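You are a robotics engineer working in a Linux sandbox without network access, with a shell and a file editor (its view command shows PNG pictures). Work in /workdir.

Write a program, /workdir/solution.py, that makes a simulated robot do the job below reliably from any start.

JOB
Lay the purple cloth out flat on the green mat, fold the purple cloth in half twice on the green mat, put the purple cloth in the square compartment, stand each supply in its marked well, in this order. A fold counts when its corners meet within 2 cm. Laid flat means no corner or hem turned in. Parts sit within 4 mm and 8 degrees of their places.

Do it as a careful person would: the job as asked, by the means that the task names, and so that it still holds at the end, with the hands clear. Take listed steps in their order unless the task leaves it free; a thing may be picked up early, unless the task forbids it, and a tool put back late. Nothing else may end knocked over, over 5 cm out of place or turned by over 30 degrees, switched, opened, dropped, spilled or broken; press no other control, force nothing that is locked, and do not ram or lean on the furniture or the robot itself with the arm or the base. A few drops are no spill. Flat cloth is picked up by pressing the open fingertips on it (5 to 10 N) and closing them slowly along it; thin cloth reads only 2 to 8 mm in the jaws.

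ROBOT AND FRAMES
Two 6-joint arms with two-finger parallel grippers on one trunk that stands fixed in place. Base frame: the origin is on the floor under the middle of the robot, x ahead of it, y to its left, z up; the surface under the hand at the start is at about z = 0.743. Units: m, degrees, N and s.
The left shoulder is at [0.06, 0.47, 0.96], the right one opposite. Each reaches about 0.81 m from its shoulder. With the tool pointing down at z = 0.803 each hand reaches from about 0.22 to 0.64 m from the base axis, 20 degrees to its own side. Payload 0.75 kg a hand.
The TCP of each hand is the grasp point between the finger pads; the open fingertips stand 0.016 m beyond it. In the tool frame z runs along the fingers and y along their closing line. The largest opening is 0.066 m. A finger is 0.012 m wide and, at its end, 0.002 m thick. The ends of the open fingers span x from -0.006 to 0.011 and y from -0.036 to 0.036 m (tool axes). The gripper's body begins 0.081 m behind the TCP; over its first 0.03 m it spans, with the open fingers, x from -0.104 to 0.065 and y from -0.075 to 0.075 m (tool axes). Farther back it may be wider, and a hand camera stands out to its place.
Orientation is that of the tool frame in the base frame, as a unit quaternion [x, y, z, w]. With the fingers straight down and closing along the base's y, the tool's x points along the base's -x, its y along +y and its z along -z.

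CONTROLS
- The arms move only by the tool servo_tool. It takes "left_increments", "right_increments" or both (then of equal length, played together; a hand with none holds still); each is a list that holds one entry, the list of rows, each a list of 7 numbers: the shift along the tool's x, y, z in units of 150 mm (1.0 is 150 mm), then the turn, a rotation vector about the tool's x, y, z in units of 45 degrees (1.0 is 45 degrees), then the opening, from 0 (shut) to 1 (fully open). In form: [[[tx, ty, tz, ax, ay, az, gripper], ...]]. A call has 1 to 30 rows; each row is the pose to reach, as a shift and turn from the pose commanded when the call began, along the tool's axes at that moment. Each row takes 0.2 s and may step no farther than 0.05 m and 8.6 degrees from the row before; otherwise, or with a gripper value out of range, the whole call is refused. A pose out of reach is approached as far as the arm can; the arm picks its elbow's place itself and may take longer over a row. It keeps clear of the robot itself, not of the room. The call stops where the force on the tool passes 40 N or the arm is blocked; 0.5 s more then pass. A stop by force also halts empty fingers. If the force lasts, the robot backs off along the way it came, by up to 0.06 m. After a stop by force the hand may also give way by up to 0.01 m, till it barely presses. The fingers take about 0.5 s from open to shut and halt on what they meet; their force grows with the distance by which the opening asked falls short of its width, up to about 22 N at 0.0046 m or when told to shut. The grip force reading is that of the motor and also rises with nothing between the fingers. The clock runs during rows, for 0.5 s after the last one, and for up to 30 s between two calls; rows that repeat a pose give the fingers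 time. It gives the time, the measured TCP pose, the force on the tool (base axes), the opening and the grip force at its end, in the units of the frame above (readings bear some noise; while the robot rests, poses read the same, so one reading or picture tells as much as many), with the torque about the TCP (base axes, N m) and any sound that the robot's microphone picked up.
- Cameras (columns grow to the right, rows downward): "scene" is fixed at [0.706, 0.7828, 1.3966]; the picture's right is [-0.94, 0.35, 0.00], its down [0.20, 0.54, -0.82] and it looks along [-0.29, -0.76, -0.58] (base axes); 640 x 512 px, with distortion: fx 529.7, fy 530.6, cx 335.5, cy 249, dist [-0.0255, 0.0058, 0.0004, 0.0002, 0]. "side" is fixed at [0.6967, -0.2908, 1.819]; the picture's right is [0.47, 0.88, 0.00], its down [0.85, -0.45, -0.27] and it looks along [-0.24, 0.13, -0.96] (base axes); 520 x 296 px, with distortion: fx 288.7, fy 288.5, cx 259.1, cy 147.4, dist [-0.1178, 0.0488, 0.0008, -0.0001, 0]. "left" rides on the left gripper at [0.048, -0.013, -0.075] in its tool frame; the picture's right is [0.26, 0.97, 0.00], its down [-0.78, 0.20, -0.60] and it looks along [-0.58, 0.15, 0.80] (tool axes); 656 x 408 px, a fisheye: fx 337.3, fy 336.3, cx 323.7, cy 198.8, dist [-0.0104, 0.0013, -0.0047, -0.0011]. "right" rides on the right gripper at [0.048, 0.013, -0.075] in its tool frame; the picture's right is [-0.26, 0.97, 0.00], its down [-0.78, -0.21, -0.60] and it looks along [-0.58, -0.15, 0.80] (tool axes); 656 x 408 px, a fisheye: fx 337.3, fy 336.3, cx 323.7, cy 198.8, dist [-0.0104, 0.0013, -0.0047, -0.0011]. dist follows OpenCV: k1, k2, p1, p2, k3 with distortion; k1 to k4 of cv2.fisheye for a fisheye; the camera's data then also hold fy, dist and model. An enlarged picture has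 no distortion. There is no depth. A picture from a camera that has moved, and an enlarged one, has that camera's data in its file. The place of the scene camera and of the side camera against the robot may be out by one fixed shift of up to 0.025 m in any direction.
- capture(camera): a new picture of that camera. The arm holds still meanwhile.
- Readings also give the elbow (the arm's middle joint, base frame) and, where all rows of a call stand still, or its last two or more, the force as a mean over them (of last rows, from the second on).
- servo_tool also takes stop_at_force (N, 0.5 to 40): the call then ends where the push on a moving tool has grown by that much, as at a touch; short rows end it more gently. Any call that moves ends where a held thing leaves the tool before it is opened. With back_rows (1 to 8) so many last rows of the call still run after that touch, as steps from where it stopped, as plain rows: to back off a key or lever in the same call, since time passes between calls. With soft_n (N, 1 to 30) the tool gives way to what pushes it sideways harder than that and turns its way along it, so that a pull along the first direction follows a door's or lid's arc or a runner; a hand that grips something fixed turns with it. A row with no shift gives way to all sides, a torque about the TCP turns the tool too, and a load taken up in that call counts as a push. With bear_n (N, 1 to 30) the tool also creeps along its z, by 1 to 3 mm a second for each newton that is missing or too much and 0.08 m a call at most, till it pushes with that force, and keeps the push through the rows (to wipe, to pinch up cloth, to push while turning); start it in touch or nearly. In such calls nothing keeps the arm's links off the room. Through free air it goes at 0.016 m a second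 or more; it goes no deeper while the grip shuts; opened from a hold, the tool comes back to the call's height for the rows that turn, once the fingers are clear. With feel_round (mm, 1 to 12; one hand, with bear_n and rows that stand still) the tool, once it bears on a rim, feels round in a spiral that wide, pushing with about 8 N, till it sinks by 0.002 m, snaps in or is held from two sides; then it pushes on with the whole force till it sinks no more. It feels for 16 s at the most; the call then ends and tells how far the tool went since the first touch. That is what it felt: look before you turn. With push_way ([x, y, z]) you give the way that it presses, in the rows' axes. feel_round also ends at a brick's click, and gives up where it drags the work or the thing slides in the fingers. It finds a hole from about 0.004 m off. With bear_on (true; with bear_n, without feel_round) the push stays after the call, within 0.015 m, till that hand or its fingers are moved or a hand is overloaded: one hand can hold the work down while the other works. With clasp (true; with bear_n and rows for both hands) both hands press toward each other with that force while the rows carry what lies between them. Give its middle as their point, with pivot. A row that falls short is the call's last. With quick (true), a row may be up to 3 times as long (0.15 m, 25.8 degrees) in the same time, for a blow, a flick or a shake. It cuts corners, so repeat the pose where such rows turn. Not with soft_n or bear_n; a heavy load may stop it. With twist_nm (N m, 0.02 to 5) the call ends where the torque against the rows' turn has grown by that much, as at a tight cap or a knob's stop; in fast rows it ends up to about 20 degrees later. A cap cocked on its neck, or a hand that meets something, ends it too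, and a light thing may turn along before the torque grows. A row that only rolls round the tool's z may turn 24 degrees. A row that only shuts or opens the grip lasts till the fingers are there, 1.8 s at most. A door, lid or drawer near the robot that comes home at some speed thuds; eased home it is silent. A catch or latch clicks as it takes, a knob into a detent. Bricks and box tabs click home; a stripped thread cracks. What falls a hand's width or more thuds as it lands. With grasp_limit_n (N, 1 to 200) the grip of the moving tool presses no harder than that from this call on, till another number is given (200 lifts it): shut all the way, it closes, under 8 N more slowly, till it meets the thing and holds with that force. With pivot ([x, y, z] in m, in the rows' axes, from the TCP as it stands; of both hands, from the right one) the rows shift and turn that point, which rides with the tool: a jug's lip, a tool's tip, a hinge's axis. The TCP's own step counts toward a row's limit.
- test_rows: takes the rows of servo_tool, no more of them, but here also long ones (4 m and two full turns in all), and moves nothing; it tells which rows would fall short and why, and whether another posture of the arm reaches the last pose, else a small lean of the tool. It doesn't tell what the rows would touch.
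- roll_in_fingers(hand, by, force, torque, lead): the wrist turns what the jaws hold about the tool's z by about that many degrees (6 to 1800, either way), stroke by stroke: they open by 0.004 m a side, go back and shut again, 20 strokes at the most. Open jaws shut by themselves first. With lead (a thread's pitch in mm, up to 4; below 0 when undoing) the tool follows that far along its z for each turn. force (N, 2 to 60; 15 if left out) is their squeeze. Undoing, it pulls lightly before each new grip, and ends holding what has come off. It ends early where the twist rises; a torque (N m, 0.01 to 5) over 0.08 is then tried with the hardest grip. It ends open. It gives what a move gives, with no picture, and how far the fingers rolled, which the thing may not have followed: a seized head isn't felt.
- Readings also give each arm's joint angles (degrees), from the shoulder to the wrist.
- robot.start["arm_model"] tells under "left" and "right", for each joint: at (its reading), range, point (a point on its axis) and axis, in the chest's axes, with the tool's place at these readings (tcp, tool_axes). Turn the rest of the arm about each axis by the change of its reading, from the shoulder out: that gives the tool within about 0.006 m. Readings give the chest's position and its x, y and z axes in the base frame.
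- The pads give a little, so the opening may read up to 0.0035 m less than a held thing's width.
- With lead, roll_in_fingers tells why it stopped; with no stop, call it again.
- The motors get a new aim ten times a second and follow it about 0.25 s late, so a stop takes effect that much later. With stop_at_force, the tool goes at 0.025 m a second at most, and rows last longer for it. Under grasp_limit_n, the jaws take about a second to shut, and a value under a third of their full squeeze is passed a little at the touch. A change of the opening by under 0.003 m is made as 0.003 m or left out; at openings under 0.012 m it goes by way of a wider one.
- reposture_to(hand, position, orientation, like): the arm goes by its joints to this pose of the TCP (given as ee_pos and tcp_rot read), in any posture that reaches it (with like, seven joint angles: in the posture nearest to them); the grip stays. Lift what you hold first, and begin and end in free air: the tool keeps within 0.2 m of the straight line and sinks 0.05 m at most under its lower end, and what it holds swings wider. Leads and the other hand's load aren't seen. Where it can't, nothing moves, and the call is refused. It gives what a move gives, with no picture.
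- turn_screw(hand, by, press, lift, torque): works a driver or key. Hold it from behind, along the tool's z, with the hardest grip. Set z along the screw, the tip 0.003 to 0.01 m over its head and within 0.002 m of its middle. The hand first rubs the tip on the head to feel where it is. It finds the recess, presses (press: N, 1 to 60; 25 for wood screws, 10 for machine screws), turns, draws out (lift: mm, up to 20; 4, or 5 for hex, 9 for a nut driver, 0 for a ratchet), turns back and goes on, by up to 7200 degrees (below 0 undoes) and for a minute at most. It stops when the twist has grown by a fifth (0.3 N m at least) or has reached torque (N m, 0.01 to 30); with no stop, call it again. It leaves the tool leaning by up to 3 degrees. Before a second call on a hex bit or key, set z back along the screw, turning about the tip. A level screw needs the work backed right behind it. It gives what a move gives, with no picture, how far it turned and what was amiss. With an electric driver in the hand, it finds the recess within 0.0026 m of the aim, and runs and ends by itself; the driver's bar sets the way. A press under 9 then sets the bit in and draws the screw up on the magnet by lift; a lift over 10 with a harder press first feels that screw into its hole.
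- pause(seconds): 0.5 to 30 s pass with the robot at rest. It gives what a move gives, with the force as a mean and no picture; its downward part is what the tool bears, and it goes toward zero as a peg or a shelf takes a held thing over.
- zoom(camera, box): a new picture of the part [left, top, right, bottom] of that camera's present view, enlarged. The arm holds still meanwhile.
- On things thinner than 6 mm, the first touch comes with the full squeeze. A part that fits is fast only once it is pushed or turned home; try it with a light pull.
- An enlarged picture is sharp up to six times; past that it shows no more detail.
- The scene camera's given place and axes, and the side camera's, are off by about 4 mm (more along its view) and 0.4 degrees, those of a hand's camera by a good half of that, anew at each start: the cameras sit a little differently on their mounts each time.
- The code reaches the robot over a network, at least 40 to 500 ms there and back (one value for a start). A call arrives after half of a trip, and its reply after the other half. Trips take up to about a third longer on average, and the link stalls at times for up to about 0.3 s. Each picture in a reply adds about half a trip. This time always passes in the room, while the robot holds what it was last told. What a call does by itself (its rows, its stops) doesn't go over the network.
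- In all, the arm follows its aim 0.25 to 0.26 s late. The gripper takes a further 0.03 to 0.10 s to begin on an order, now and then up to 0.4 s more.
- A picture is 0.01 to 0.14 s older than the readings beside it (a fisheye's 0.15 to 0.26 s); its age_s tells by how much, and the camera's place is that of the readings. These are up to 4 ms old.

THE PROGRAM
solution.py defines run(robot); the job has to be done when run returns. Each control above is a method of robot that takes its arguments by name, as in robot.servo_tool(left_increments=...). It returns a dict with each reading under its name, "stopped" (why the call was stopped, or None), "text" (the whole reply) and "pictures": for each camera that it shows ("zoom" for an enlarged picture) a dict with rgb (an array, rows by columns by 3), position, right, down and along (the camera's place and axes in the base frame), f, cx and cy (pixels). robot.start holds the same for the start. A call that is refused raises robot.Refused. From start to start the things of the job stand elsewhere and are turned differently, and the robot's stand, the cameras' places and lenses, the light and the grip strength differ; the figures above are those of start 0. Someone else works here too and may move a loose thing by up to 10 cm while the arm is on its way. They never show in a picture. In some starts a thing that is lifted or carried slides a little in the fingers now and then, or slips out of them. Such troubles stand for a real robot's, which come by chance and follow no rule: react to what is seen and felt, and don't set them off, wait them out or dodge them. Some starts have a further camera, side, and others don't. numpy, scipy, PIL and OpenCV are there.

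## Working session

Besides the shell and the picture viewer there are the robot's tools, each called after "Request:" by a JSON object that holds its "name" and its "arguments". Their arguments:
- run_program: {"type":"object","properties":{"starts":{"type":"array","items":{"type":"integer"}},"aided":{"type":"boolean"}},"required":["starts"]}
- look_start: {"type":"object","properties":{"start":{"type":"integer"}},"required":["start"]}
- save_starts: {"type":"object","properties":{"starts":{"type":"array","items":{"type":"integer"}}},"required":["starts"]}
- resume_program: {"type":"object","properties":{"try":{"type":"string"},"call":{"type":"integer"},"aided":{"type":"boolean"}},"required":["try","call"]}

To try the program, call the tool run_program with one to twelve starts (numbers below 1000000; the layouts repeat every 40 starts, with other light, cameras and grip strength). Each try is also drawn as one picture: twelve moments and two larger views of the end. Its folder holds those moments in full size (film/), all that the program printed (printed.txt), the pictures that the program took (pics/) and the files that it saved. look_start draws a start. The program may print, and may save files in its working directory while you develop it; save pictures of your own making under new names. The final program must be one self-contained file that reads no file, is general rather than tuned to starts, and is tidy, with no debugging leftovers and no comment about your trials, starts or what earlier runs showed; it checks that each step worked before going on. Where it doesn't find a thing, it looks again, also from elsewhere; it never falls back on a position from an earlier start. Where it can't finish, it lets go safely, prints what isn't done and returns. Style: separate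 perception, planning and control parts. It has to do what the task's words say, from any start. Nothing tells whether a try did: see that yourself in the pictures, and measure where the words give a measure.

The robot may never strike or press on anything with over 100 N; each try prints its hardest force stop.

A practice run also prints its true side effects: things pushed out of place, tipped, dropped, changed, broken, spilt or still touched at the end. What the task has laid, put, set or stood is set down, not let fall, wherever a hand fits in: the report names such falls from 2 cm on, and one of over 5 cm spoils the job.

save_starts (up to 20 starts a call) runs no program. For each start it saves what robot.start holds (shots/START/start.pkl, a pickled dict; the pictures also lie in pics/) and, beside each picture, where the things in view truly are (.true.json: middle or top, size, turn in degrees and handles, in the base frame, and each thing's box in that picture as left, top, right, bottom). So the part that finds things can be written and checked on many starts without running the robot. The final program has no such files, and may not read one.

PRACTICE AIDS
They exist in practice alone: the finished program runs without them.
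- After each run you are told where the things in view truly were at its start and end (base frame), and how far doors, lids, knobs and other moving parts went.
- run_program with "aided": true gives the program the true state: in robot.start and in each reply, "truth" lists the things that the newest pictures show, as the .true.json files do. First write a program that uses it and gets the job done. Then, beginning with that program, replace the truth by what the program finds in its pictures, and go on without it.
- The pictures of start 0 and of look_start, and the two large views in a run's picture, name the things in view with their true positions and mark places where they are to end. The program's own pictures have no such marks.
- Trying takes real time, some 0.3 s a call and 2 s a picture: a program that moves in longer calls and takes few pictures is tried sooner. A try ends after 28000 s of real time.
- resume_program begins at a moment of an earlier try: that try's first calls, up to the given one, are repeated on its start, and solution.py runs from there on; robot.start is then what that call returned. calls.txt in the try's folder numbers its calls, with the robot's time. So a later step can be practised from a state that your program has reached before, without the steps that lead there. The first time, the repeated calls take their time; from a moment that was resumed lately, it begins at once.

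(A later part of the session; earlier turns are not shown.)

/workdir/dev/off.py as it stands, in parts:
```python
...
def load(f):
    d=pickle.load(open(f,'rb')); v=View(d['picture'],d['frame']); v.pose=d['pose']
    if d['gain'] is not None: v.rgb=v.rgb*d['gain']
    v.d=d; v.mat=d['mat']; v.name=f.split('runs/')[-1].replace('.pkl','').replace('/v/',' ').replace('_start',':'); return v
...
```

```bash
cd /workdir/dev; cat src/40_arm* src/30_cloth_view* src/70_calibrate*; cat e30.py
```

```text
# ======================================================================================
# Planning: the arms' kinematics and reach
# ======================================================================================

FULL_OPENING = 0.066
LOWEST_ELBOW = math.radians(12.5)
MOST_ROLL = 155.0
PLATFORM_FRONT = 0.17
PLATFORM_ROOM = 0.022
HAND_ROOM = 0.015

# Spheres that cover the gripper: the centre from the fingertips in tool axes, and the radius.
HAND_SPHERES = np.array([[0.0, 0.0, -0.035, 0.028], [0.0, 0.035, -0.075, 0.025], [0.0, -0.035, -0.075, 0.025],
                         [0.0, 0.05, -0.125, 0.035], [0.0, -0.05, -0.125, 0.035], [-0.08, 0.0, -0.125, 0.035],
                         [0.04, 0.0, -0.11, 0.03], [0.0, 0.0, -0.165, 0.045], [0.0, 0.0, -0.215, 0.04]])


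class Arm:
    """One arm's geometry, and a learnt model of how its true pose differs from its readings."""

    def __init__(self, model, chest):
        points = carry(chest, np.array(model["point"]))
        self.shoulder = points[1]
        self.upper = length(points[3] - points[1])
        self.fore = length(points[5] - points[3])
        self.hand = length(carry(chest, np.array(model["tcp"])) - points[5])
        self.reach = self.upper + self.fore - 0.014
        self.tip = pose(TIP)
        self.information = np.eye(18)
        self.error = np.zeros(18)

    def jacobian(self, tool):
        """The tool's twist per radian of each joint, in the elbow-up posture."""
        wrist = tool[:3, 3] - self.hand * tool[:3, 2]
        out = wrist - self.shoulder
        span = min(length(out), self.upper + self.fore - 0.004)
        hinge = unit(np.cross(UP, out))
        rise = math.acos((span ** 2 + self.upper ** 2 - self.fore ** 2) / (2 * span * self.upper))
        elbow = self.shoulder + turn(-hinge * rise) @ unit(out) * self.upper
        forearm = unit(wrist - elbow)
        axes = np.array([UP, hinge, hinge, forearm, unit(np.cross(forearm, tool[:3, 2])), tool[:3, 2]])
        pivots = np.array([self.shoulder, self.shoulder, elbow, wrist, wrist, wrist])
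        return np.vstack([np.cross(axes, tool[:3, 3] - pivots).T, axes.T])

    def error_basis(self, tool):
        """Twists from one standard deviation of each joint offset, tool offset and base offset."""
        zero, one, axes = np.zeros((3, 3)), np.eye(3), tool[:3, :3]
        lever = np.cross(one, tool[:3, 3] - self.shoulder).T
        return np.hstack([self.jacobian(tool) * [0.01, 0.01, 0.015, 0.04, 0.03, 0.04],
                          np.vstack([axes, zero]) * 0.005, np.vstack([zero, axes]) * 0.01,
                          np.vstack([one, zero]) * 0.02, np.vstack([lever, one]) * 0.015])

    def correction(self, reading):
        return nudge(self.error_basis(reading) @ self.error, reading[:3, 3])

    def certainty(self, reading):
        basis = self.error_basis(reading)
        spread = basis @ np.linalg.solve(self.information, basis.T)
        return np.linalg.inv(spread + np.linalg.inv(twist_prior(0.001, 0.2)))

    def learn(self, reading, twist, information):
        """Take in a sighting that found the corrected pose still off by `twist`."""
        basis = self.error_basis(reading)
        total = twist_between(reading, nudge(twist, reading[:3, 3]) @ self.correction(reading) @ reading)
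        noise = np.linalg.inv(information + twist_prior(0.1, 20)) + np.linalg.inv(twist_prior(0.00025, 0.06))
        weighted = basis.T @ np.linalg.inv(noise)
        self.information += weighted @ basis
        self.error += np.linalg.solve(self.information, weighted @ (total - basis @ self.error))

    def tips_at(self, reading):
        return self.correction(reading) @ reading @ self.tip

    def reading_for(self, tips):
        tool = tips @ np.linalg.inv(self.tip)
        reading = tool
        for _ in range(3):
            reading = np.linalg.inv(self.correction(reading)) @ tool
        return reading

    def azimuth(self, point):
        return bearing(np.asarray(point)[:2] - self.shoulder[:2])

    def wrist(self, tips):
        """Where the joint readings have the wrist at this fingertip pose."""
        return carry(self.reading_for(tips), [0.0, 0.0, -self.hand])

    def slack(self, wrists):
        """How much farther out the wrist could be, given the arm's length and the shoulder's range."""
        out = wrists - self.shoulder
        r, z = length(out[..., :2]), out[..., 2]
        from_elbow = np.hypot(r - self.upper * math.cos(LOWEST_ELBOW), z - self.upper * math.sin(LOWEST_ELBOW))
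        low = z < r * math.tan(LOWEST_ELBOW)
        return np.minimum(self.reach - np.hypot(r, z), np.where(low, self.fore - from_elbow, 1.0))

    def within_reach(self, tips, toward=None, most=80.0):
        """The pose with its tips swung toward a bearing just as far as the reach demands; or None."""
        point, wrist = tips[:3, 3], self.wrist(tips)
        if self.slack(wrist) >= -0.002:
            return tips
        hinge = np.cross(heading(self.azimuth(point) if toward is None else toward), UP)
        swings = turn(np.radians(np.arange(0.0, most + 0.1, 0.5))[:, None] * hinge)
        backs = swings @ tips[:3, 2] * -(self.hand + TIP[2])
        best = 0
        for _ in range(2):
            best = np.minimum(self.slack(wrist + backs - backs[best]), 0.0).argmax()
            found = pose(point, swings[best] @ tips[:3, :3])
            wrist = self.wrist(found)
        return found if self.slack(wrist) >= -0.002 else None

    def reaching(self, point, yaw=None, least_tilt=0.0):
        """A fingertip pose in free air, at the point or else as near to it as the arm gets."""
        outward = self.azimuth(point)
        axes = tool_axes(outward if yaw is None else yaw, least_tilt, outward)
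        most = np.interp(point[2] - MAT_Z, [0.0, 0.12], [42.0, 68.0]) - least_tilt
        for short in np.arange(0.0, 0.5, 0.005):
            found = self.within_reach(pose(point - short * heading(outward), axes), most=max(most, 0.0))
            if found is not None:
                return self.off_platform(found)
        raise Setback("a place is out of reach")

    def level_pose(self, point, yaw, least_tilt=0.0):
        """A pose with both fingertips at the point's height that the arm reaches, clear of its platform; or None."""
        outward = self.azimuth(point)
        tips = self.within_reach(pose(point, tool_axes(yaw, least_tilt)), outward + wrap(yaw - outward, 180.0),
                                 43.0 - least_tilt)
        if tips is None or abs(wrap(yaw - outward)) > MOST_ROLL:
            return None
        tips = self.off_platform(tips, 180.0 + wrap(yaw, 180.0))
        return tips if self.room_from_platform(tips) > PLATFORM_ROOM else None

    def manages(self, tips):
        """Whether the arm can take this very pose."""
        outward, (yaw, lean) = self.azimuth(tips[:3, 3]), yaw_and_lean(tips[:3, :3])
        return (self.slack(self.wrist(tips)) >= -0.002 and abs(wrap(yaw - outward)) < MOST_ROLL and length(lean) < 50
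                and lean @ heading(outward) > -25 and self.room_from_platform(tips) > PLATFORM_ROOM)

    def straight_way(self, start, end, count):
        """Poses on the straight way between two, within reach and with the wrist rolling within its range."""
        ends = []
        for t in (start, end):
            yaw, lean = yaw_and_lean(t[:3, :3])
            outward = self.azimuth(t[:3, 3])
            ends.append(np.array([*t[:3, 3], outward + wrap(yaw - outward), *lean[:2]]))
        way = [pose(v[:3], tool_axes(v[3], length(v[4:]), bearing(v[4:]))) for v in np.linspace(*ends, count + 1)[1:]]
        reached = [self.within_reach(t, most=30.0) for t in way[:-1]]
        return [t if r is None else r for t, r in zip(way, reached)] + [end]

    def spheres(self, tips):
        """Spheres that cover the gripper and the forearm."""
        wrist = carry(tips, HAND_SPHERES[-1, :3])
        back = unit(0.3 * UP - heading(self.azimuth(wrist)))
        centres = np.vstack([carry(tips, HAND_SPHERES[:, :3]), wrist + np.outer([0.06, 0.12, 0.18, 0.24], back)])
        return centres, np.append(HAND_SPHERES[:, 3], [0.04] * 4)

    def room_from_platform(self, tips):
        """The gripper's distance from the platform that carries the arms."""
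        beyond = carry(self.reading_for(tips) @ self.tip, HAND_SPHERES[:, :3]) - self.shoulder - [0.11, 0.0, -0.125]
        return (length(np.maximum(beyond[:, ::2], 0.0)) - HAND_SPHERES[:, 3]).min()

    def off_platform(self, tips, toward=180.0):
        """The pose with its tips swung toward a bearing just as far as the platform demands."""
        poses = (swung(tips, toward, tilt) for tilt in range(0, 31, 2))
        return next((t for t in poses if self.room_from_platform(t) > PLATFORM_ROOM), tips)


def room_between(arms, poses):
    (a, a_radii), (b, b_radii) = (arms[h].spheres(poses[h]) for h in HANDS)
    return (length(a[:, None] - b) - a_radii[:, None] - b_radii).min()
# ======================================================================================
# Perception: the cloth
# ======================================================================================

CLOTH_SIDE = 0.33
OUTLINE_STEP = 0.002


def cloth_masks(view):
    """Where a picture shows the cloth, and where a dark part of the robot hides the table."""
    red, blue, bright = view.tints()
    purple = morph((blue > 0.28) & (red > -0.05) & (red < blue + 0.1), cv2.MORPH_OPEN, 1)
    petal = (bright > 95) & (blue > -0.08) & (red > -0.15) & (red < 0.45)
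    leaf = (red < 0.02) & (blue < red - 0.25)
    grain = (view.eye[2] - MAT_Z) / view.focal[0]
    cloth = purple | (petal & (ndimage.distance_transform_edt(~purple) * grain < 0.010))
    cloth = morph(cloth | (leaf & morph(cloth, cv2.MORPH_CLOSE, min(0.008 / grain, 20))), cv2.MORPH_CLOSE, 2)
    red, blue, bright = view.tints(1.5)
    dark = ~cloth & (red > -0.15) & (bright < np.where(blue > -0.22, 110, 55))
    return cloth, morph(morph(dark, cv2.MORPH_OPEN, 3), cv2.MORPH_DILATE, 4)


def evenly_spaced(loop, step):
    closed = np.vstack([loop, loop[:1]])
    run = np.append(0.0, np.cumsum(length(np.diff(closed, axis=0))))
    marks = np.arange(0.0, run[-1], step)
    return np.column_stack([np.interp(marks, run, closed[:, k]) for k in (0, 1)])


class Silhouette:
    """The cloth's shape from above, each part taken from the steepest view that shows it."""

    def __init__(self, views, centre, half, z):
        self.grid = Grid(centre, half, 0.001)
        points = at_height(self.grid.xy, z)
        vote, petals, total = np.zeros((3, *points.shape[:2]))
        for view in views:
            cloth, hidden = cloth_masks(view)
            says = view.from_above(np.where(hidden, 0.0, 2.0 * cloth - 1), points) * unit(view.eye - points)[..., 2] ** 6
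            vote, total = vote + says, total + np.abs(says)
            petals += view.from_above(view.rgb[..., 1] > 0.7 * view.rgb[..., 2], points) * says.clip(0.0)
        self.petals = petals / (total + 1e-9)
        loops = outlines(morph(morph(vote > 0, cv2.MORPH_CLOSE, 4), cv2.MORPH_OPEN, 1))
        self.mask = np.zeros(vote.shape, np.uint8)
        cv2.fillPoly(self.mask, [loop.astype(np.int32) for loop in loops[:1]], 1)
        self.area = self.mask.sum() * self.grid.step ** 2
        self.found = self.area > 0.002
        if self.found:
            self.centre = self.grid.xy[self.mask > 0].mean(0)
            loop = ndimage.gaussian_filter1d(self.grid.place(loops[0][::-1]), 1.0, axis=0, mode="wrap")
            self.outline = evenly_spaced(loop, OUTLINE_STEP)
            self.depths = (ndimage.distance_transform_edt(self.mask)
                           - ndimage.distance_transform_edt(1 - self.mask)) * self.grid.step

    def depth(self, xy):
        """How far inside the outline the points lie."""
        return sample(self.depths, self.grid.cell(np.atleast_2d(xy)))

    def entry(self, xy, inward):
        """Where a line through the point enters the cloth."""
        line = xy + np.arange(-0.04, 0.16, 0.001)[:, None] * inward
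        return line[(self.depth(line) > 0).argmax()]

    def along(self, index, distance=0.0):
        """The outline's point at that distance anticlockwise from the given one."""
        return self.outline[(index + int(round(distance / OUTLINE_STEP))) % len(self.outline)]

    def angles(self, scale):
        """The inner angle at each point of the outline, in degrees."""
        every = np.arange(len(self.outline))
        ahead, behind = (self.along(every, d) - self.outline for d in (scale, -scale))
        return np.degrees(np.arctan2((across(ahead) * behind).sum(1), (ahead * behind).sum(1))) % 360

    def tips(self):
        """Indices of the outline's pointed places."""
        angles = (self.angles(0.016) + self.angles(0.036)) / 2
        return np.flatnonzero((angles == ndimage.minimum_filter1d(angles, 21, mode="wrap")) & (angles < 150))

    def stretch(self, first, last):
        """The outline from one index anticlockwise to another."""
        return self.along(first + np.arange((last - first) % len(self.outline) + 1))

    def quadrangle(self):
        """The corners of four straight edges fitted to the outline: near left, near right, far right, far left."""
        corners = cv2.boxPoints(cv2.minAreaRect((self.outline * 1000).astype(np.float32))).astype(float) / 1000
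        for _ in range(2):
            inward = across(unit(np.roll(corners, -1, 0) - corners))
            nearest = ((self.outline[:, None] - corners) * inward).sum(-1).argmin(1)
            if np.bincount(nearest, minlength=4).min() < 8:
                break
            lines = np.array([cv2.fitLine(self.outline[nearest == k] * 1000, cv2.DIST_HUBER, 1.0, 0.01, 0.001)[:, 0]
                              for k in range(4)], float)
            normals = across(lines[:, :2])
            if np.abs((normals * inward).sum(1)).min() < 0.95:
                break
            offsets = (normals * lines[:, 2:]).sum(1) / 1000
            corners = np.array([np.linalg.solve(normals[[k - 1, k]], offsets[[k - 1, k]]) for k in range(4)])
        return np.roll(corners, -int(unit(np.roll(corners, -1, 0) - corners)[:, 1].argmin()), 0)

    def sides(self):
        corners = self.quadrangle()
        return length(np.roll(corners, -1, 0) - corners)

    def faults(self):
        """For each corner of the quadrangle and each edge after it: how far the outline strays from it."""
        corners = self.quadrangle()
        edges = [np.abs(self.depth(np.linspace(corners[k], corners[(k + 1) % 4], 40)[4:-4])).max() for k in range(4)]
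        return length(self.outline[:, None] - corners).min(0), np.array(edges)

    def tip_widths(self):
        """How wide the outline is just behind its farthest point toward each corner of the quadrangle."""
        corners, widths = self.quadrangle(), []
        for outward in unit(corners - corners.mean(0)):
            reach = self.outline @ outward
            widths.append(np.ptp(self.outline[reach > reach.max() - 0.005] @ across(outward)))
        return np.array(widths)

    def turn_since(self, before):
        """By how many degrees the cloth's print has turned since an earlier silhouette."""
        rings = np.arange(0.02, 0.07, 0.003)[:, None, None] * heading(np.arange(0.0, 360.0, 2.0))[:, :2]
        old = np.fft.rfft(sample(blur(before.petals, 2.5), before.grid.cell(before.centre + rings)))
        middles = Grid(self.centre, 0.008, 0.004).xy.reshape(-1, 1, 1, 2)
        new = np.fft.rfft(sample(blur(self.petals, 2.5), self.grid.cell(middles + rings)))
        old[:, 0] = 0.0
        return wrap(2.0 * np.fft.irfft((new * old.conj()).sum(1)).max(0).argmax())

    def agrees_with(self, view, point, reach=0.07):
        """Whether a hand's picture shows the cloth round the point where this silhouette has it."""
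        places = Grid(point, reach, 0.003).xy.reshape(-1, 2)
        pixels = view.project(at_height(places, point[2] + 0.003))
        cloth, hidden = (sample(mask, pixels) > 0.5 for mask in cloth_masks(view))
        depth = self.depth(places)
        telling = view.shows(pixels) & ~hidden & (np.abs(depth) > 0.012)
        return (cloth != (depth > 0))[telling].sum() <= 0.2 * telling.sum()


def edge_offset(view, point, inward, reach=0.03):
    """How far from the point, along `inward`, a hand's picture has the cloth's edge; or None."""
    cloth, hidden = cloth_masks(view)
    steps, found = np.arange(-reach, reach, 0.0005), []
    for aside in np.linspace(-0.006, 0.006, 5):
        pixels = view.project(point + aside * np.cross(inward, UP) + steps[:, None] * inward)
        first = (sample(cloth, pixels, 0.0) > 0.5).argmax()
        if first > 3 and sample(hidden, pixels[first - 3:first], 1.0).max() < 0.5:
            found.append(steps[first])
    return np.median(found) if found else None
# ======================================================================================
# Control: calibration on the mat
# ======================================================================================

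# Fingertip poses for sighting the mat: ahead of its middle, outward, up, yaw toward the inside, tilt.
SIGHTING_POSES = ((-0.10, 0.17, 0.20, 25, 0), (-0.10, 0.15, 0.09, 10, 0), (0.06, 0.17, 0.09, 85, 0),
                  (0.02, 0.13, 0.06, 50, 30), (-0.09, 0.17, 0.07, 75, 10))


def locate_mat(rig):
    """Fix the table frame on the mat and correct the fixed cameras; gives the mat's middle."""
    for camera in rig.fixed * 2:
        found = find_mat(rig.look(camera))
        if found:
            break
    else:
        raise Setback("the green mat was not found")
    mat, yaw = found
    rig.set_frame(nudge(np.array([0, 0, 0, 0, 0, -math.radians(yaw)]), mat))
    for camera in rig.fixed:
        view = rig.look_at(camera, at_height(box_corners(mat, MAT_HALF + 0.03), MAT_Z))
        sighting = sight_on_mat(view, mat, view.eye, twist_prior(0.03, 1.0))
        if sighting:
            rig.camera_fix[camera] = nudge(sighting[0], view.eye)
    return mat


def refine_arm(arm, view, reading, mat, use_grid=True):
    """Let the mat in a hand's picture refine that arm's model; False if the mat was not made out."""
    view.pose = arm.correction(reading) @ view.nominal
    sighting = sight_on_mat(view, mat, reading[:3, 3], arm.certainty(reading), use_grid)
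    if sighting:
        arm.learn(reading, *sighting)
        view.pose = arm.correction(reading) @ view.nominal
    return bool(sighting)


def calibrate_arms(rig, mat):
    """Sight the mat's border from several postures, then its grid, then the hand's own fingers."""
    shots = {h: [] for h in HANDS}
    for count, (ahead, outward, up, yaw, tilt) in enumerate(SIGHTING_POSES * 2):
        if count >= len(SIGHTING_POSES) and min(map(len, shots.values())) >= 4:
            break
        rig.go({h: [rig.arms[h].reaching(mat + [ahead, outward * SIDE[h], up], -yaw * SIDE[h], tilt)] for h in HANDS},
               opening=(0.06, 0.04)[count % 2], rest=True)
        for h in HANDS:
            view = rig.look(h)
            if refine_arm(rig.arms[h], view, rig.reading(h), mat, use_grid=False):
                shots[h].append((view, rig.reading(h), rig.gap(h)))
    for h, arm in rig.arms.items():
        if sum(refine_arm(arm, view, reading, mat) for view, reading, _ in shots[h]) < 2:
            raise Setback(f"the {h} hand's camera could not make out the mat")
        for view, reading, _ in shots[h]:  #D
            view.pose = arm.correction(reading) @ view.nominal  #D
            q = sight_on_mat(view, mat, reading[:3, 3], arm.certainty(reading))  #D
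            if q is None or length(q[0][:3]) > 0.0006: say("CAL", h, q and q[0] * [1000, 1000, 1000, 57, 57, 57])  #D
        for view, _, _ in shots[h]:
            view.pose = view.nominal
        arm.tip = pose(TIP - camera_seat(shots[h]))
        say("seat", h, (TIP - arm.tip[:3, 3]) * 1000, "droop", np.degrees(rig.droop[h]).round(2))  #D
DEADLINE = 1500
def gathered(rig, hold, tag, layers):
    if layers == 1: return say("RES pinch", layers, tag, [round(rig.gap(h) * 1000, 1) for h in hold])
    keep(rig.look("left"), "pinchleft")
    line = unit(line_of(hold)); cs = (true_corners()[VARIANT["order"]] - middle_of(hold)) @ np.array([np.cross(line, UP), line, UP]).T
    say("RES pinch", layers, tag, mm(PINCH_OPENING[2]), VARIANT["extra"], [round(rig.gap(h) * 1000, 1) for h in hold], mm(cs[:, :2]))
def experiment(robot):
    n = start_number(); PINCH_FORCE[2] = 14.0; PINCH_OPENING[2] = (0.054, 0.058, 0.062)[n % 3]; VARIANT["extra"] = (0.0, 5.0)[n % 2]
    rig = Rig(robot)
    park(rig); SPY.mat = mat = locate_mat(rig); calibrate_arms(rig, mat); park(rig); checkpoint(rig, "cal"); say("RES cams", rig.fixed)
    bench = Bench(mat, survey_case(rig, mat))
    put_cloth_away(rig, bench)
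    stow_supplies(rig, bench); say("RES END", [s.name for s in bench.waiting])
```

```bash
cd /workdir/dev; cat src/80_supply_moves*; cat dry.py ed.py res.sh; cat ../shots/0/pics/000_scene.true.json | python3 -c "
import json,sys
d=json.load(sys.stdin)
for t in (d if isinstance(d,list) else d.get('things',d)):
    if 'cloth' in str(t.get('name','')): print(t)"
```

```text
# ======================================================================================
# Control: handling the supplies
# ======================================================================================

RESTING_PRIOR = np.diag(np.array([0.004, 0.004, 0.0015, 0.005, 0.005, 0.1]) ** -2.0)
GRIP_PRIOR = np.diag(np.array([0.003, 0.001, 0.003, 0.01, 0.08, 0.01]) ** -2.0)
LIKED_YAW = {"left": -50.0, "right": 90.0}


def views_of(rig, hand, centre, half):
    """Ever more views of a part of the table: first the fixed cameras', then the hand's from two sides."""
    views = [rig.look_at(camera, at_height(box_corners(centre, half), MAT_Z)) for camera in rig.fixed]
    if "side" in rig.fixed:
        yield views
    for side in (SIDE[hand], -SIDE[hand]):
        above = at_height(centre, MAT_Z + 0.22) + [0.0, 0.1 * side, 0.0]
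        rig.go({hand: [rig.arms[hand].reaching(above, -90 * side)]}, opening=FULL_OPENING, rest=True)
        views.append(rig.look(hand))
        park(rig, [hand])
        yield views


def survey_case(rig, mat, empty=SUPPLIES, last=None):
    """The case's pose, searched for beside the mat or round where it last was."""
    centre, half, yaw = (mat + [-0.1, -0.37, 0.0], 0.24, 0.0) if last is None else (last[:3, 3], 0.22, bearing(last[:3, 0]))
    for views in views_of(rig, "right", centre, half):
        case = find_case(views, centre, half, empty, yaw)
        if case is not None:
            say("RES case", find_case.score, case_error(case))  #D
            return case
    raise Setback("the case's wells were not found")


def survey_supplies(rig, bench):
    """Note where the waiting supplies are: left of the mat or else on it or by the case; at worst, where they may be."""
    half, seen = np.array([0.26, 0.26]), []

    def note(sights, centre, least):
        for supply in [s for s in bench.waiting if s not in bench.stances]:
            stance = find_supply(sights, supply, bench.places_for(supply, centre, half), bench.ground, least)
            say("RES survey", supply.name, find_supply.scores, stance and mm(stance.centre - true_centre(supply)))  #D
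            if stance:
                bench.stances[supply] = stance

    for hand, offset in (("left", [0.0, 0.36, 0.0]), ("right", [0.0, 0.0, 0.0]), ("right", [0.0, -0.39, 0.0])):
        for views in views_of(rig, hand, bench.mat + offset, half):
            sights = [(view, supply_colours(view)) for view in views]
            note(sights, bench.mat + offset, 0.4)
            if len(bench.stances) == len(bench.waiting):
                break
        if bench.stances:
            return
        seen.append((sights, bench.mat + offset))
    for sights, centre in seen:
        note(sights, centre, 0.22)
    if not bench.stances:
        bench.disproved.clear()
        raise Setback("not found: " + ", ".join(supply.name for supply in bench.waiting))


def sight_supply(rig, hand, supply, expected, bench):
    """The stance of a resting supply from the picture of the hand that hovers by it, searched for close by first."""
    view = rig.look(hand)
    sights = [(view, supply_colours(view))]
    for half, least in ((0.012, 0.4), (0.11, 0.45)):
        stance = find_supply(sights, supply, bench.places_for(supply, expected.centre, half), bench.ground, least)
        if stance:
            fitted, share = fit_supply(view, supply, stance, RESTING_PRIOR)
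            say("  sight", hand, supply.name, find_supply.scores, round(share, 2), mm(fitted.centre - true_centre(supply)), "moved", mm(fitted.centre - expected.centre))  #D
            return fitted if share > 0.6 else stance
    bench.disproved[supply].append(expected)
    raise Setback(f"the {supply.name} is not where it seemed to be")


def check_grip(rig, hand, supply):
    if not 2 * supply.radius - 0.011 < rig.gap(hand) < 2 * supply.radius + 0.003:
        raise Setback(f"the {supply.name} is not in the fingers")


def sight_grip(rig, hand, supply, grip, view):
    """The held supply's stance in the fingertips' frame."""
    check_grip(rig, hand, supply)
    if supply is BALL:
        return grip
    tips = rig.tips(hand)
    axes = np.kron(np.eye(2), tips[:3, :3])
    for reaches in ((0.003, 0.0015, 0.001), (0.009, 0.005, 0.003, 0.001)):
        stance, share = fit_supply(view, supply, carried(tips, grip), axes @ GRIP_PRIOR @ axes.T, reaches)
        say("  grip", round(share, 2), (carried(np.linalg.inv(tips), stance).centre * 1000).round(1), round(tilt_of(stance.axis), 1), "err", mm(stance.centre - true_centre(supply)), true_tilt(supply), rig.gap(hand))  #D
        if share > 0.7:
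            return carried(np.linalg.inv(tips), stance)
    return grip


def grasp(rig, hand, supply, stance, tips):
    """Come down round the supply and close the fingers on it; gives its stance in their frame."""
    rig.go({hand: [shifted(rig.tips(hand), -UP * 0.008), tips]}, pace=0.02, rest=True)
    rig.settle({hand: tips}, 0.0015, 1)
    rig.grip([hand], [0.0] * 3, grasp_limit_n=5 if supply is BALL else 18)
    check_grip(rig, hand, supply)
    grip = carried(np.linalg.inv(rig.tips(hand)), stance)
    return Stance(grip.centre * [1, 0, 1], unit(grip.axis * [1, 0, 1]))


def take_supply(rig, hand, supply, stance, bench):
    """Hover over a supply until it is seen under the fingers, then grasp it; gives its stance in their frame."""
    arm, opening = rig.arms[hand], min(2 * supply.radius + 0.022, FULL_OPENING)
    expected = None
    for _ in range(4):
        tips = None if is_standing(stance) else righting_grasp(arm, stance, bench.mat)
        tips = grasp_from_above(arm, supply, stance, bench.stances, LIKED_YAW[hand]) if tips is None else tips
        if tips is None:
            bench.disproved[supply].append(stance)
            raise Setback(f"the {supply.name} is out of reach")
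        hover = pose(at_height(tips[:3, 3], max(MAT_Z + 0.066, stance.centre[2] + 0.04)), tips[:3, :3])
        if expected and length(stance.centre - expected.centre) < 0.008 and stance.axis @ expected.axis > 0.9:
            return grasp(rig, hand, supply, stance, tips)
        rig.go({hand: ([] if expected else [shifted(hover, UP * 0.05)]) + [hover]}, opening=opening, rest=True)
        expected, stance = stance, sight_supply(rig, hand, supply, stance, bench)
    raise Setback(f"the {supply.name} could not be made out")


def open_and_rise(rig, hand, supply):
    width = 2 * supply.radius
    rig.grip([hand], [width + 0.004, width + 0.004, min(width + 0.02, FULL_OPENING)], grasp_limit_n=200)
    tips = rig.tips(hand)
    rig.go({hand: [shifted(tips, -0.04 * tips[:3, 2])]}, pace=0.02, rest=True)


def move_onto_mat(rig, hand, supply, grip, bench):
    """Stand the held supply at the hand-over place, or else lay it where it can be stood up; gives its stance."""
    arm, start, place = rig.arms[hand], rig.tips(hand), handover_place(bench.mat)
    upright = abs(grip.axis[2]) > 0.5
    if abs(grip.axis[2]) < 0.8:
        place = place + [0.0, 0.12 * SIDE[hand], 0.0]
    yaw = LIKED_YAW[hand] if abs(grip.axis[2]) >= 0.8 else arm.azimuth(place) + 90 * np.sign(
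        wrap(yaw_and_lean(start[:3, :3])[0] - arm.azimuth(start[:3, 3])))
    centre = place + UP * (supply.height / 2 if upright else supply.radius)
    end = pose_to_place(arm, grip, centre, yaw, upright)
    if end is None:
        raise Setback(f"the {supply.name} cannot be set down")
    lift = carrying_height(supply, start[:3, 3], place, bench.stances)
    rig.go({hand: [shifted(start, UP * lift), shifted(end, UP * (lift + max(start[2, 3] - end[2, 3], 0.0))),
                   shifted(end, UP * 0.012)]}, pace=0.03, rest=True)
    grip = sight_grip(rig, hand, supply, grip, rig.look(hand))
    better = pose_to_place(arm, grip, centre, yaw, upright)
    rig.go({hand: [shifted(end if better is None else better, -UP * 0.0005)]}, pace=0.005, rest=True)
    stance = carried(rig.tips(hand), grip)
    open_and_rise(rig, hand, supply)
    park(rig, [hand])
    return stance


def hold_over(rig, supply, grip, case, offset):
    """The right hand's pose that has the supply upright with its foot at an offset from the middle of the wells."""
    tips = pose_to_place(rig.arms["right"], grip, carry(case, offset) + UP * supply.height / 2, bearing(case[:3, 1]))
    if tips is None:
        raise Setback(f"the well of the {supply.name} is out of reach")
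    return tips


def sight_well(rig, supply, grip, case, empty):
    """Carry the supply low along the compartment to beside its well, and refine the case's pose from there."""
    for _ in range(3):
        rig.go({"right": [hold_over(rig, supply, grip, case, [0.062, supply.well + 0.005, 0.015])]}, pace=0.03, rest=True)
        check_grip(rig, "right", supply)
        view = rig.look("right")
        fitted, rims = fit_wells(view, case, [supply], (supply, carried(rig.tips("right"), grip)), (0.006, 0.003, 0.0015))
        say("  side look", round(rims, 2), case_error(case), case_error(fitted))  #D
        if rims > 0.6:
            return fitted
        around = at_height(box_corners(case[:3, 3], 0.22), MAT_Z)
        case = find_case([view] + [rig.look_at(c, around) for c in rig.fixed], case[:3, 3], 0.22, empty, bearing(case[:3, 0]))
        if case is None:
            break
    raise Setback(f"the well of the {supply.name} was not found")


def enter_well(rig, supply, grip, case):
    """Lower the supply in the right hand into its well and let go, or draw it back if it jams; gives whether it is in."""
    hand, level = "right", hold_over(rig, supply, grip, case, [0.0, supply.well, 0.0])
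    way = way_into_well(supply, level, case)
    rig.settle({hand: way[0]}, 0.0006)
    rig.follow(rig.route({hand: way[1:]}, 0.003), rest=True)
    view, tips = rig.look(hand), rig.tips(hand)
    expected, axes = carried(tips, grip), np.kron(np.eye(2), tips[:3, :3])
    stance, share = fit_supply(view, supply, expected, axes @ GRIP_PRIOR @ axes.T, (0.006, 0.003, 0.001), RIM_Z + 0.004)
    stance = stance if share > 0.75 and supply is not BALL else expected
    depth = RIM_Z + supply.height / 2 - stance.centre[2]
    say("RES entered", supply.name, "depth", mm(depth), "tilt", round(tilt_of(stance.axis)), round(share, 2), "true", mm(RIM_Z + supply.height / 2 - true_centre(supply)[2]), true_tilt(supply), rig.force(hand).round(), err(rig, {hand: way[-1]}), case_error(case))  #D
    if depth < 0.0058 or tilt_of(stance.axis) > 9.5:
        rig.go({hand: [shifted(tips, UP * 0.022)]}, pace=0.02)
        return False
    lag = way[-1][:3, 3] - tips[:3, 3]
    rig.follow(rig.route({hand: [shifted(level, 0.7 * lag - UP * (WELL_DEPTH - 0.001))]}, 0.004), rest=True)
    open_and_rise(rig, hand, supply)
    return True


def stand_in_well(rig, supply, grip, bench):
    """Put the supply in the right hand into its well. Its stance in the fingers shows best against the mat."""
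    hand = "right"
    for _ in range(4):
        along = min(carry(np.linalg.inv(bench.case), rig.place(hand))[1], 0.175)
        to_mat = [hold_over(rig, supply, grip, bench.case, [0.062, y, 0.015]) for y in (along, 0.175)]
        rig.go({hand: [pose(at_height(rig.place(hand), to_mat[0][2, 3]), rig.tips(hand)[:3, :3])] + to_mat}, pace=0.03, rest=True)
        grip = sight_grip(rig, hand, supply, grip, rig.look(hand))
        bench.case = sight_well(rig, supply, grip, bench.case, bench.waiting)
        rig.go({hand: [hold_over(rig, supply, grip, bench.case, [0.0, supply.well + 0.004, 0.015])]}, pace=0.02, rest=True)
        check_grip(rig, hand, supply)
        view, stance = rig.look(hand), carried(rig.tips(hand), grip)
        if has_slipped(view, supply, stance):
            continue
        fitted, rims = fit_wells(view, bench.case, [supply], (supply, stance), (0.003, 0.0015))
        say("  near look", round(rims, 2), ((well_of(fitted, supply) - well_of(bench.case, supply)) * 1000).round(1))  #D
        if rims > 0.2:
            bench.case = fitted
        if enter_well(rig, supply, grip, bench.case):
            return
    raise Setback(f"the {supply.name} would not go into its well")


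def looks_seated(rig, supply, case):
    """Whether the hand, just over the well, sees the supply seated there, if need be from a second place."""
    if is_seated(rig.look("right"), supply, case):
        return True
    rig.go({"right": [shifted(rig.tips("right"), UP * 0.015 + case[:3, 0] * 0.03)]}, pace=0.02, rest=True)
    return is_seated(rig.look("right"), supply, case)


def regrasp(rig, supply, case):
    """Grasp a supply that has jammed in the mouth of its well; gives its stance in the fingertips' frame."""
    stance = Stance(seat_of(case, supply).centre + UP * 0.003, UP)
    tips = pose(grip_point(supply, stance), tool_axes(bearing(case[:3, 1])))
    rig.go({"right": [shifted(tips, UP * 0.045)]}, opening=min(2 * supply.radius + 0.026, FULL_OPENING), rest=True)
    return grasp(rig, "right", supply, stance, tips)


def stow_supply(rig, supply, bench):
    """Bring a supply to its well by way of the mat."""
    stance, arm = bench.stances.pop(supply), rig.arms["right"]
    for _ in range(5):
        hand = "right" if stance.centre[1] < 0.03 and arm.level_pose(stance.centre, arm.azimuth(stance.centre)) is not None else "left"
        grip = take_supply(rig, hand, supply, stance, bench)
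        if hand == "right" and grip.axis[2] < -0.97:
            break
        stance = move_onto_mat(rig, hand, supply, grip, bench)
    else:
        raise Setback(f"the {supply.name} could not be stood up")
    for count in range(3):
        stand_in_well(rig, supply, regrasp(rig, supply, bench.case) if count else grip, bench)
        if looks_seated(rig, supply, bench.case):
            park(rig, ["right"])
            return
    raise Setback(f"the {supply.name} does not stand in its well")


def stow_supplies(rig, bench):
    """Stand the waiting supplies in their wells, the nearest first."""
    for _ in range(16):
        try:
            if not bench.stances:
                survey_supplies(rig, bench)
            supply = min(bench.stances, key=lambda s: length(bench.stances[s].centre - handover_place(bench.mat)))
            stow_supply(rig, supply, bench)
            bench.waiting.remove(supply)
        except Setback as why:
            recover(rig, bench.mat, why)
            bench.stances.clear()
        if not bench.waiting:
            return
import sys,os,pickle,json,numpy as np
from scipy.spatial.transform import Rotation as Rot
n=int(sys.argv[1]); src=open('/workdir/solution.py').read()
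class Dry:
    class Refused(Exception): pass
    def __init__(s):
        s.start=pickle.load(open(f'/workdir/shots/{n%20}/start.pkl','rb')); s.start['truth']=json.load(open(f'/workdir/shots/{n%20}/pics/000_scene.true.json'))['things']; s.s=dict(s.start,text='')
    def servo_tool(s,**kw):
        s.s=dict(s.s)
        for h in('left','right'):
            if h+'_increments' in kw:
                r=np.array(kw[h+'_increments'][0]); assert len(r)<=30 and np.isfinite(r).all(); q=3 if kw.get('quick') else 1
                p=np.vstack([np.zeros(7),r]); assert np.linalg.norm(np.diff(p[:,:3],axis=0),axis=1).max()*.15<=.05*q
                R=Rot.from_rotvec(p[:,3:6]*45,degrees=True); assert np.degrees((R[:-1].inv()*R[1:]).magnitude()).max()<=8.6*q
                R0=Rot.from_quat(s.s[h+'_tcp_rot']); P=s.s[h+'_ee_pos']+R0.apply(p[:,:3]*.15); Z=(R0*R).apply([0,0,1])
                d=np.linalg.norm(P-.2*Z-[.06,.47 if h=='left' else -.47,.96],axis=1).max()
                if d>0.6: print('OVERREACH',h,round(d,3),'t',s.s['time'],P[-1].round(2))
                s.s[h+'_ee_pos']=list(P[-1]); s.s[h+'_tcp_rot']=list((R0*R[-1]).as_quat()); s.s[h+'_opening']=max(r[-1,6]*.066,.0035); k=len(r)
        s.s['time']+=k*.2+.6; return s.s
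    def reposture_to(s,hand,position,orientation,like): s.s=dict(s.s); s.s[hand+'_ee_pos']=position; s.s[hand+'_tcp_rot']=orientation; return s.s
    def pause(s,seconds): s.s=dict(s.s,time=s.s['time']+seconds); return s.s
    def capture(s,camera): return dict(text='',pictures={camera:dict(s.start['pictures'][camera])})
    def zoom(s,camera,box): return dict(text='',pictures={'zoom':dict(s.start['pictures'][camera])})
FAKE='''
SHAPES=[[(-.1,-.1),(.05,-.05),(.1,.1),(-.03,.06)],[(-.12,.13),(-.1,0),(.14,-.17),(.02,.1)],[(.1,.18),(-.14,.02),(.1,-.2)],[(-.15,-.15),(.15,-.15),(.15,.1),(.1,.15),(-.15,.15)],[(-.163,-.163),(.163,-.163),(.163,.163),(-.163,.163)]]
def R(c,a,b,deg): return np.array([(-a,-b),(a,-b),(a,b),(-a,b)])@turn(UP*math.radians(deg))[:2,:2].T+c
_survey=survey; WIDE=[0]*2; TURN=[0]; Silhouette.turn_since=lambda *a:TURN[0]
def survey(rig,mat,*a):
    if a and np.max(a[0])>0.2 and WIDE: WIDE.pop(); return _survey(rig,mat,*a)
    if a and np.max(a[0])>0.2: mat=SPY.mat
    if a and np.max(a[0])<0.2: SHAPES[:]=[R(0,.084,.084,1)]; FOLDS[0]=9
    v=rig.look("side"); p=np.array(SHAPES.pop(0) if len(SHAPES)>1 else SHAPES[0])+(work_centre(mat)-mat)[:2]*(FOLDS[0]==0); v.rgb=np.zeros_like(v.rgb)+MAT_COLOUR.astype(np.float32)
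    cv2.fillPoly(v.rgb,[v.project(at_height(p+mat[:2],MAT_Z)).round().astype(np.int32)],(75,40,110)); SPY.robot.start['truth'][:]=[dict(t,own_corners=at_height(p[[0,1,-2,-1]]+SPY.truth['green mat']['top'][:2],MAT_Z+.05),lies_open=1) if t['name']=='purple cloth' else t for t in SPY.robot.start['truth']]; rig.pause(); return Silhouette([v],mat,0.32,MAT_Z)
FOLDS=[0]; _fold=hang_and_lay; _flat=is_flat
def is_flat(shape,slack=0): return _flat(shape,0.006) and slack>0
Silhouette.agrees_with=lambda *a:True
_slide=slide
def slide(rig,shape,goal,swing): _slide(rig,shape,goal,swing); TURN[0]+=swing; SHAPES[:]=[R(goal[:2]-SPY.mat[:2],.165 if FOLDS[0]==1 else .082,.082,1)]
def check_grip(*a): pass
def find_supply(sights,s,*a): find_supply.scores=0; return Stance(true_centre(s) if TN[s] in SPY.truth else np.array([.4,.3,.76]),UP)
def sight_supply(rig,hand,supply,near,mat): return near
_fw=fit_wells; _se=is_seated; _fs=fit_supply
def fit_wells(v,c,*a): _fw(v,c,*a); return c,1.0
def is_seated(*a): _se(*a); return np.random.rand()>0.6
def fit_supply(v,s,st,*a,**k): _fs(v,s,st,*a,**k); return st,0.9
def hang_and_lay(rig,hold,crease,*a):
    r=_fold(rig,hold,crease,*a); FOLDS[0]+=1; c=(crease-SPY.mat)[:2]-[0.066,0]
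    SHAPES[:]=[R(c,.082,.165 if FOLDS[0]==1 else .082,-2)]; return r
for _n in "gathered is_folded is_stowed".split():
    if _n in globals(): globals()[_n]=(lambda f: lambda *a,**k: [f(*a,**k),True][1])(globals()[_n])
'''
os.system(f'rm -rf /tmp/dry_start{n}'); os.makedirs(f'/tmp/dry_start{n}'); os.chdir(f'/tmp/dry_start{n}')
g={'__name__':'sol'}; exec(compile(src,'/workdir/solution.py','exec'),g); g['calibrate_arms']=lambda *a:None; exec(FAKE,g); g['run'](Dry()); os.system('tail -n %s log.txt | cut -c1-200'%(sys.argv[2] if len(sys.argv)>2 else 6))
import re,glob
def _find(text):
    hits=[f for f in sorted(glob.glob('/workdir/dev/src/*.py')) if text in open(f).read()]
    assert len(hits)==1,(text,hits); return hits[0]
def sub(old,new):
    f=_find(old); s=open(f).read(); assert s.count(old)==1,(old,s.count(old)); open(f,'w').write(s.replace(old,new))
def fn(name,new):
    "replace a top-level function or class (new='' deletes it)"
    head=('\ndef %s('%name) if name[0].islower() else '\nclass %s'%name
    f=_find(head); s=open(f).read(); a=s.index(head)+1; m=re.search(r'\n\n\n(?=\S)',s[a:]); b=a+m.end() if m else len(s)
    open(f,'w').write((s[:a]+(new.strip('\n')+'\n\n\n' if new else '')+s[b:]).rstrip('\n')+'\n')
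#!/bin/bash
# res.sh RUN REGEX [width]
for d in $(ls -d /workdir/runs/$1_start* | sort -V); do grep -E "$2" $d/log.txt | sed -E "s/^\[#([0-9]+) [^]]*\] (RES )?/${d##*start}:\1 /; s/, /,/g; s/ +/ /g"; done | cut -c1-${3:-170}
{'name': 'purple cloth', 'centre': [0.605, 0.352, 0.762], 'corners': [[0.677, 0.299, 0.758], [0.646, 0.43, 0.741], [0.505, 0.408, 0.75], [0.605, 0.249, 0.741]], 'top_z': 0.803, 'own_corners': [[0.504, 0.399, 0.741], [0.586, 0.323, 0.741], [0.605, 0.249, 0.741], [0.646, 0.43, 0.741]], 'lies_open': 0.18, 'box': [233, 397, 378, 520]}
```

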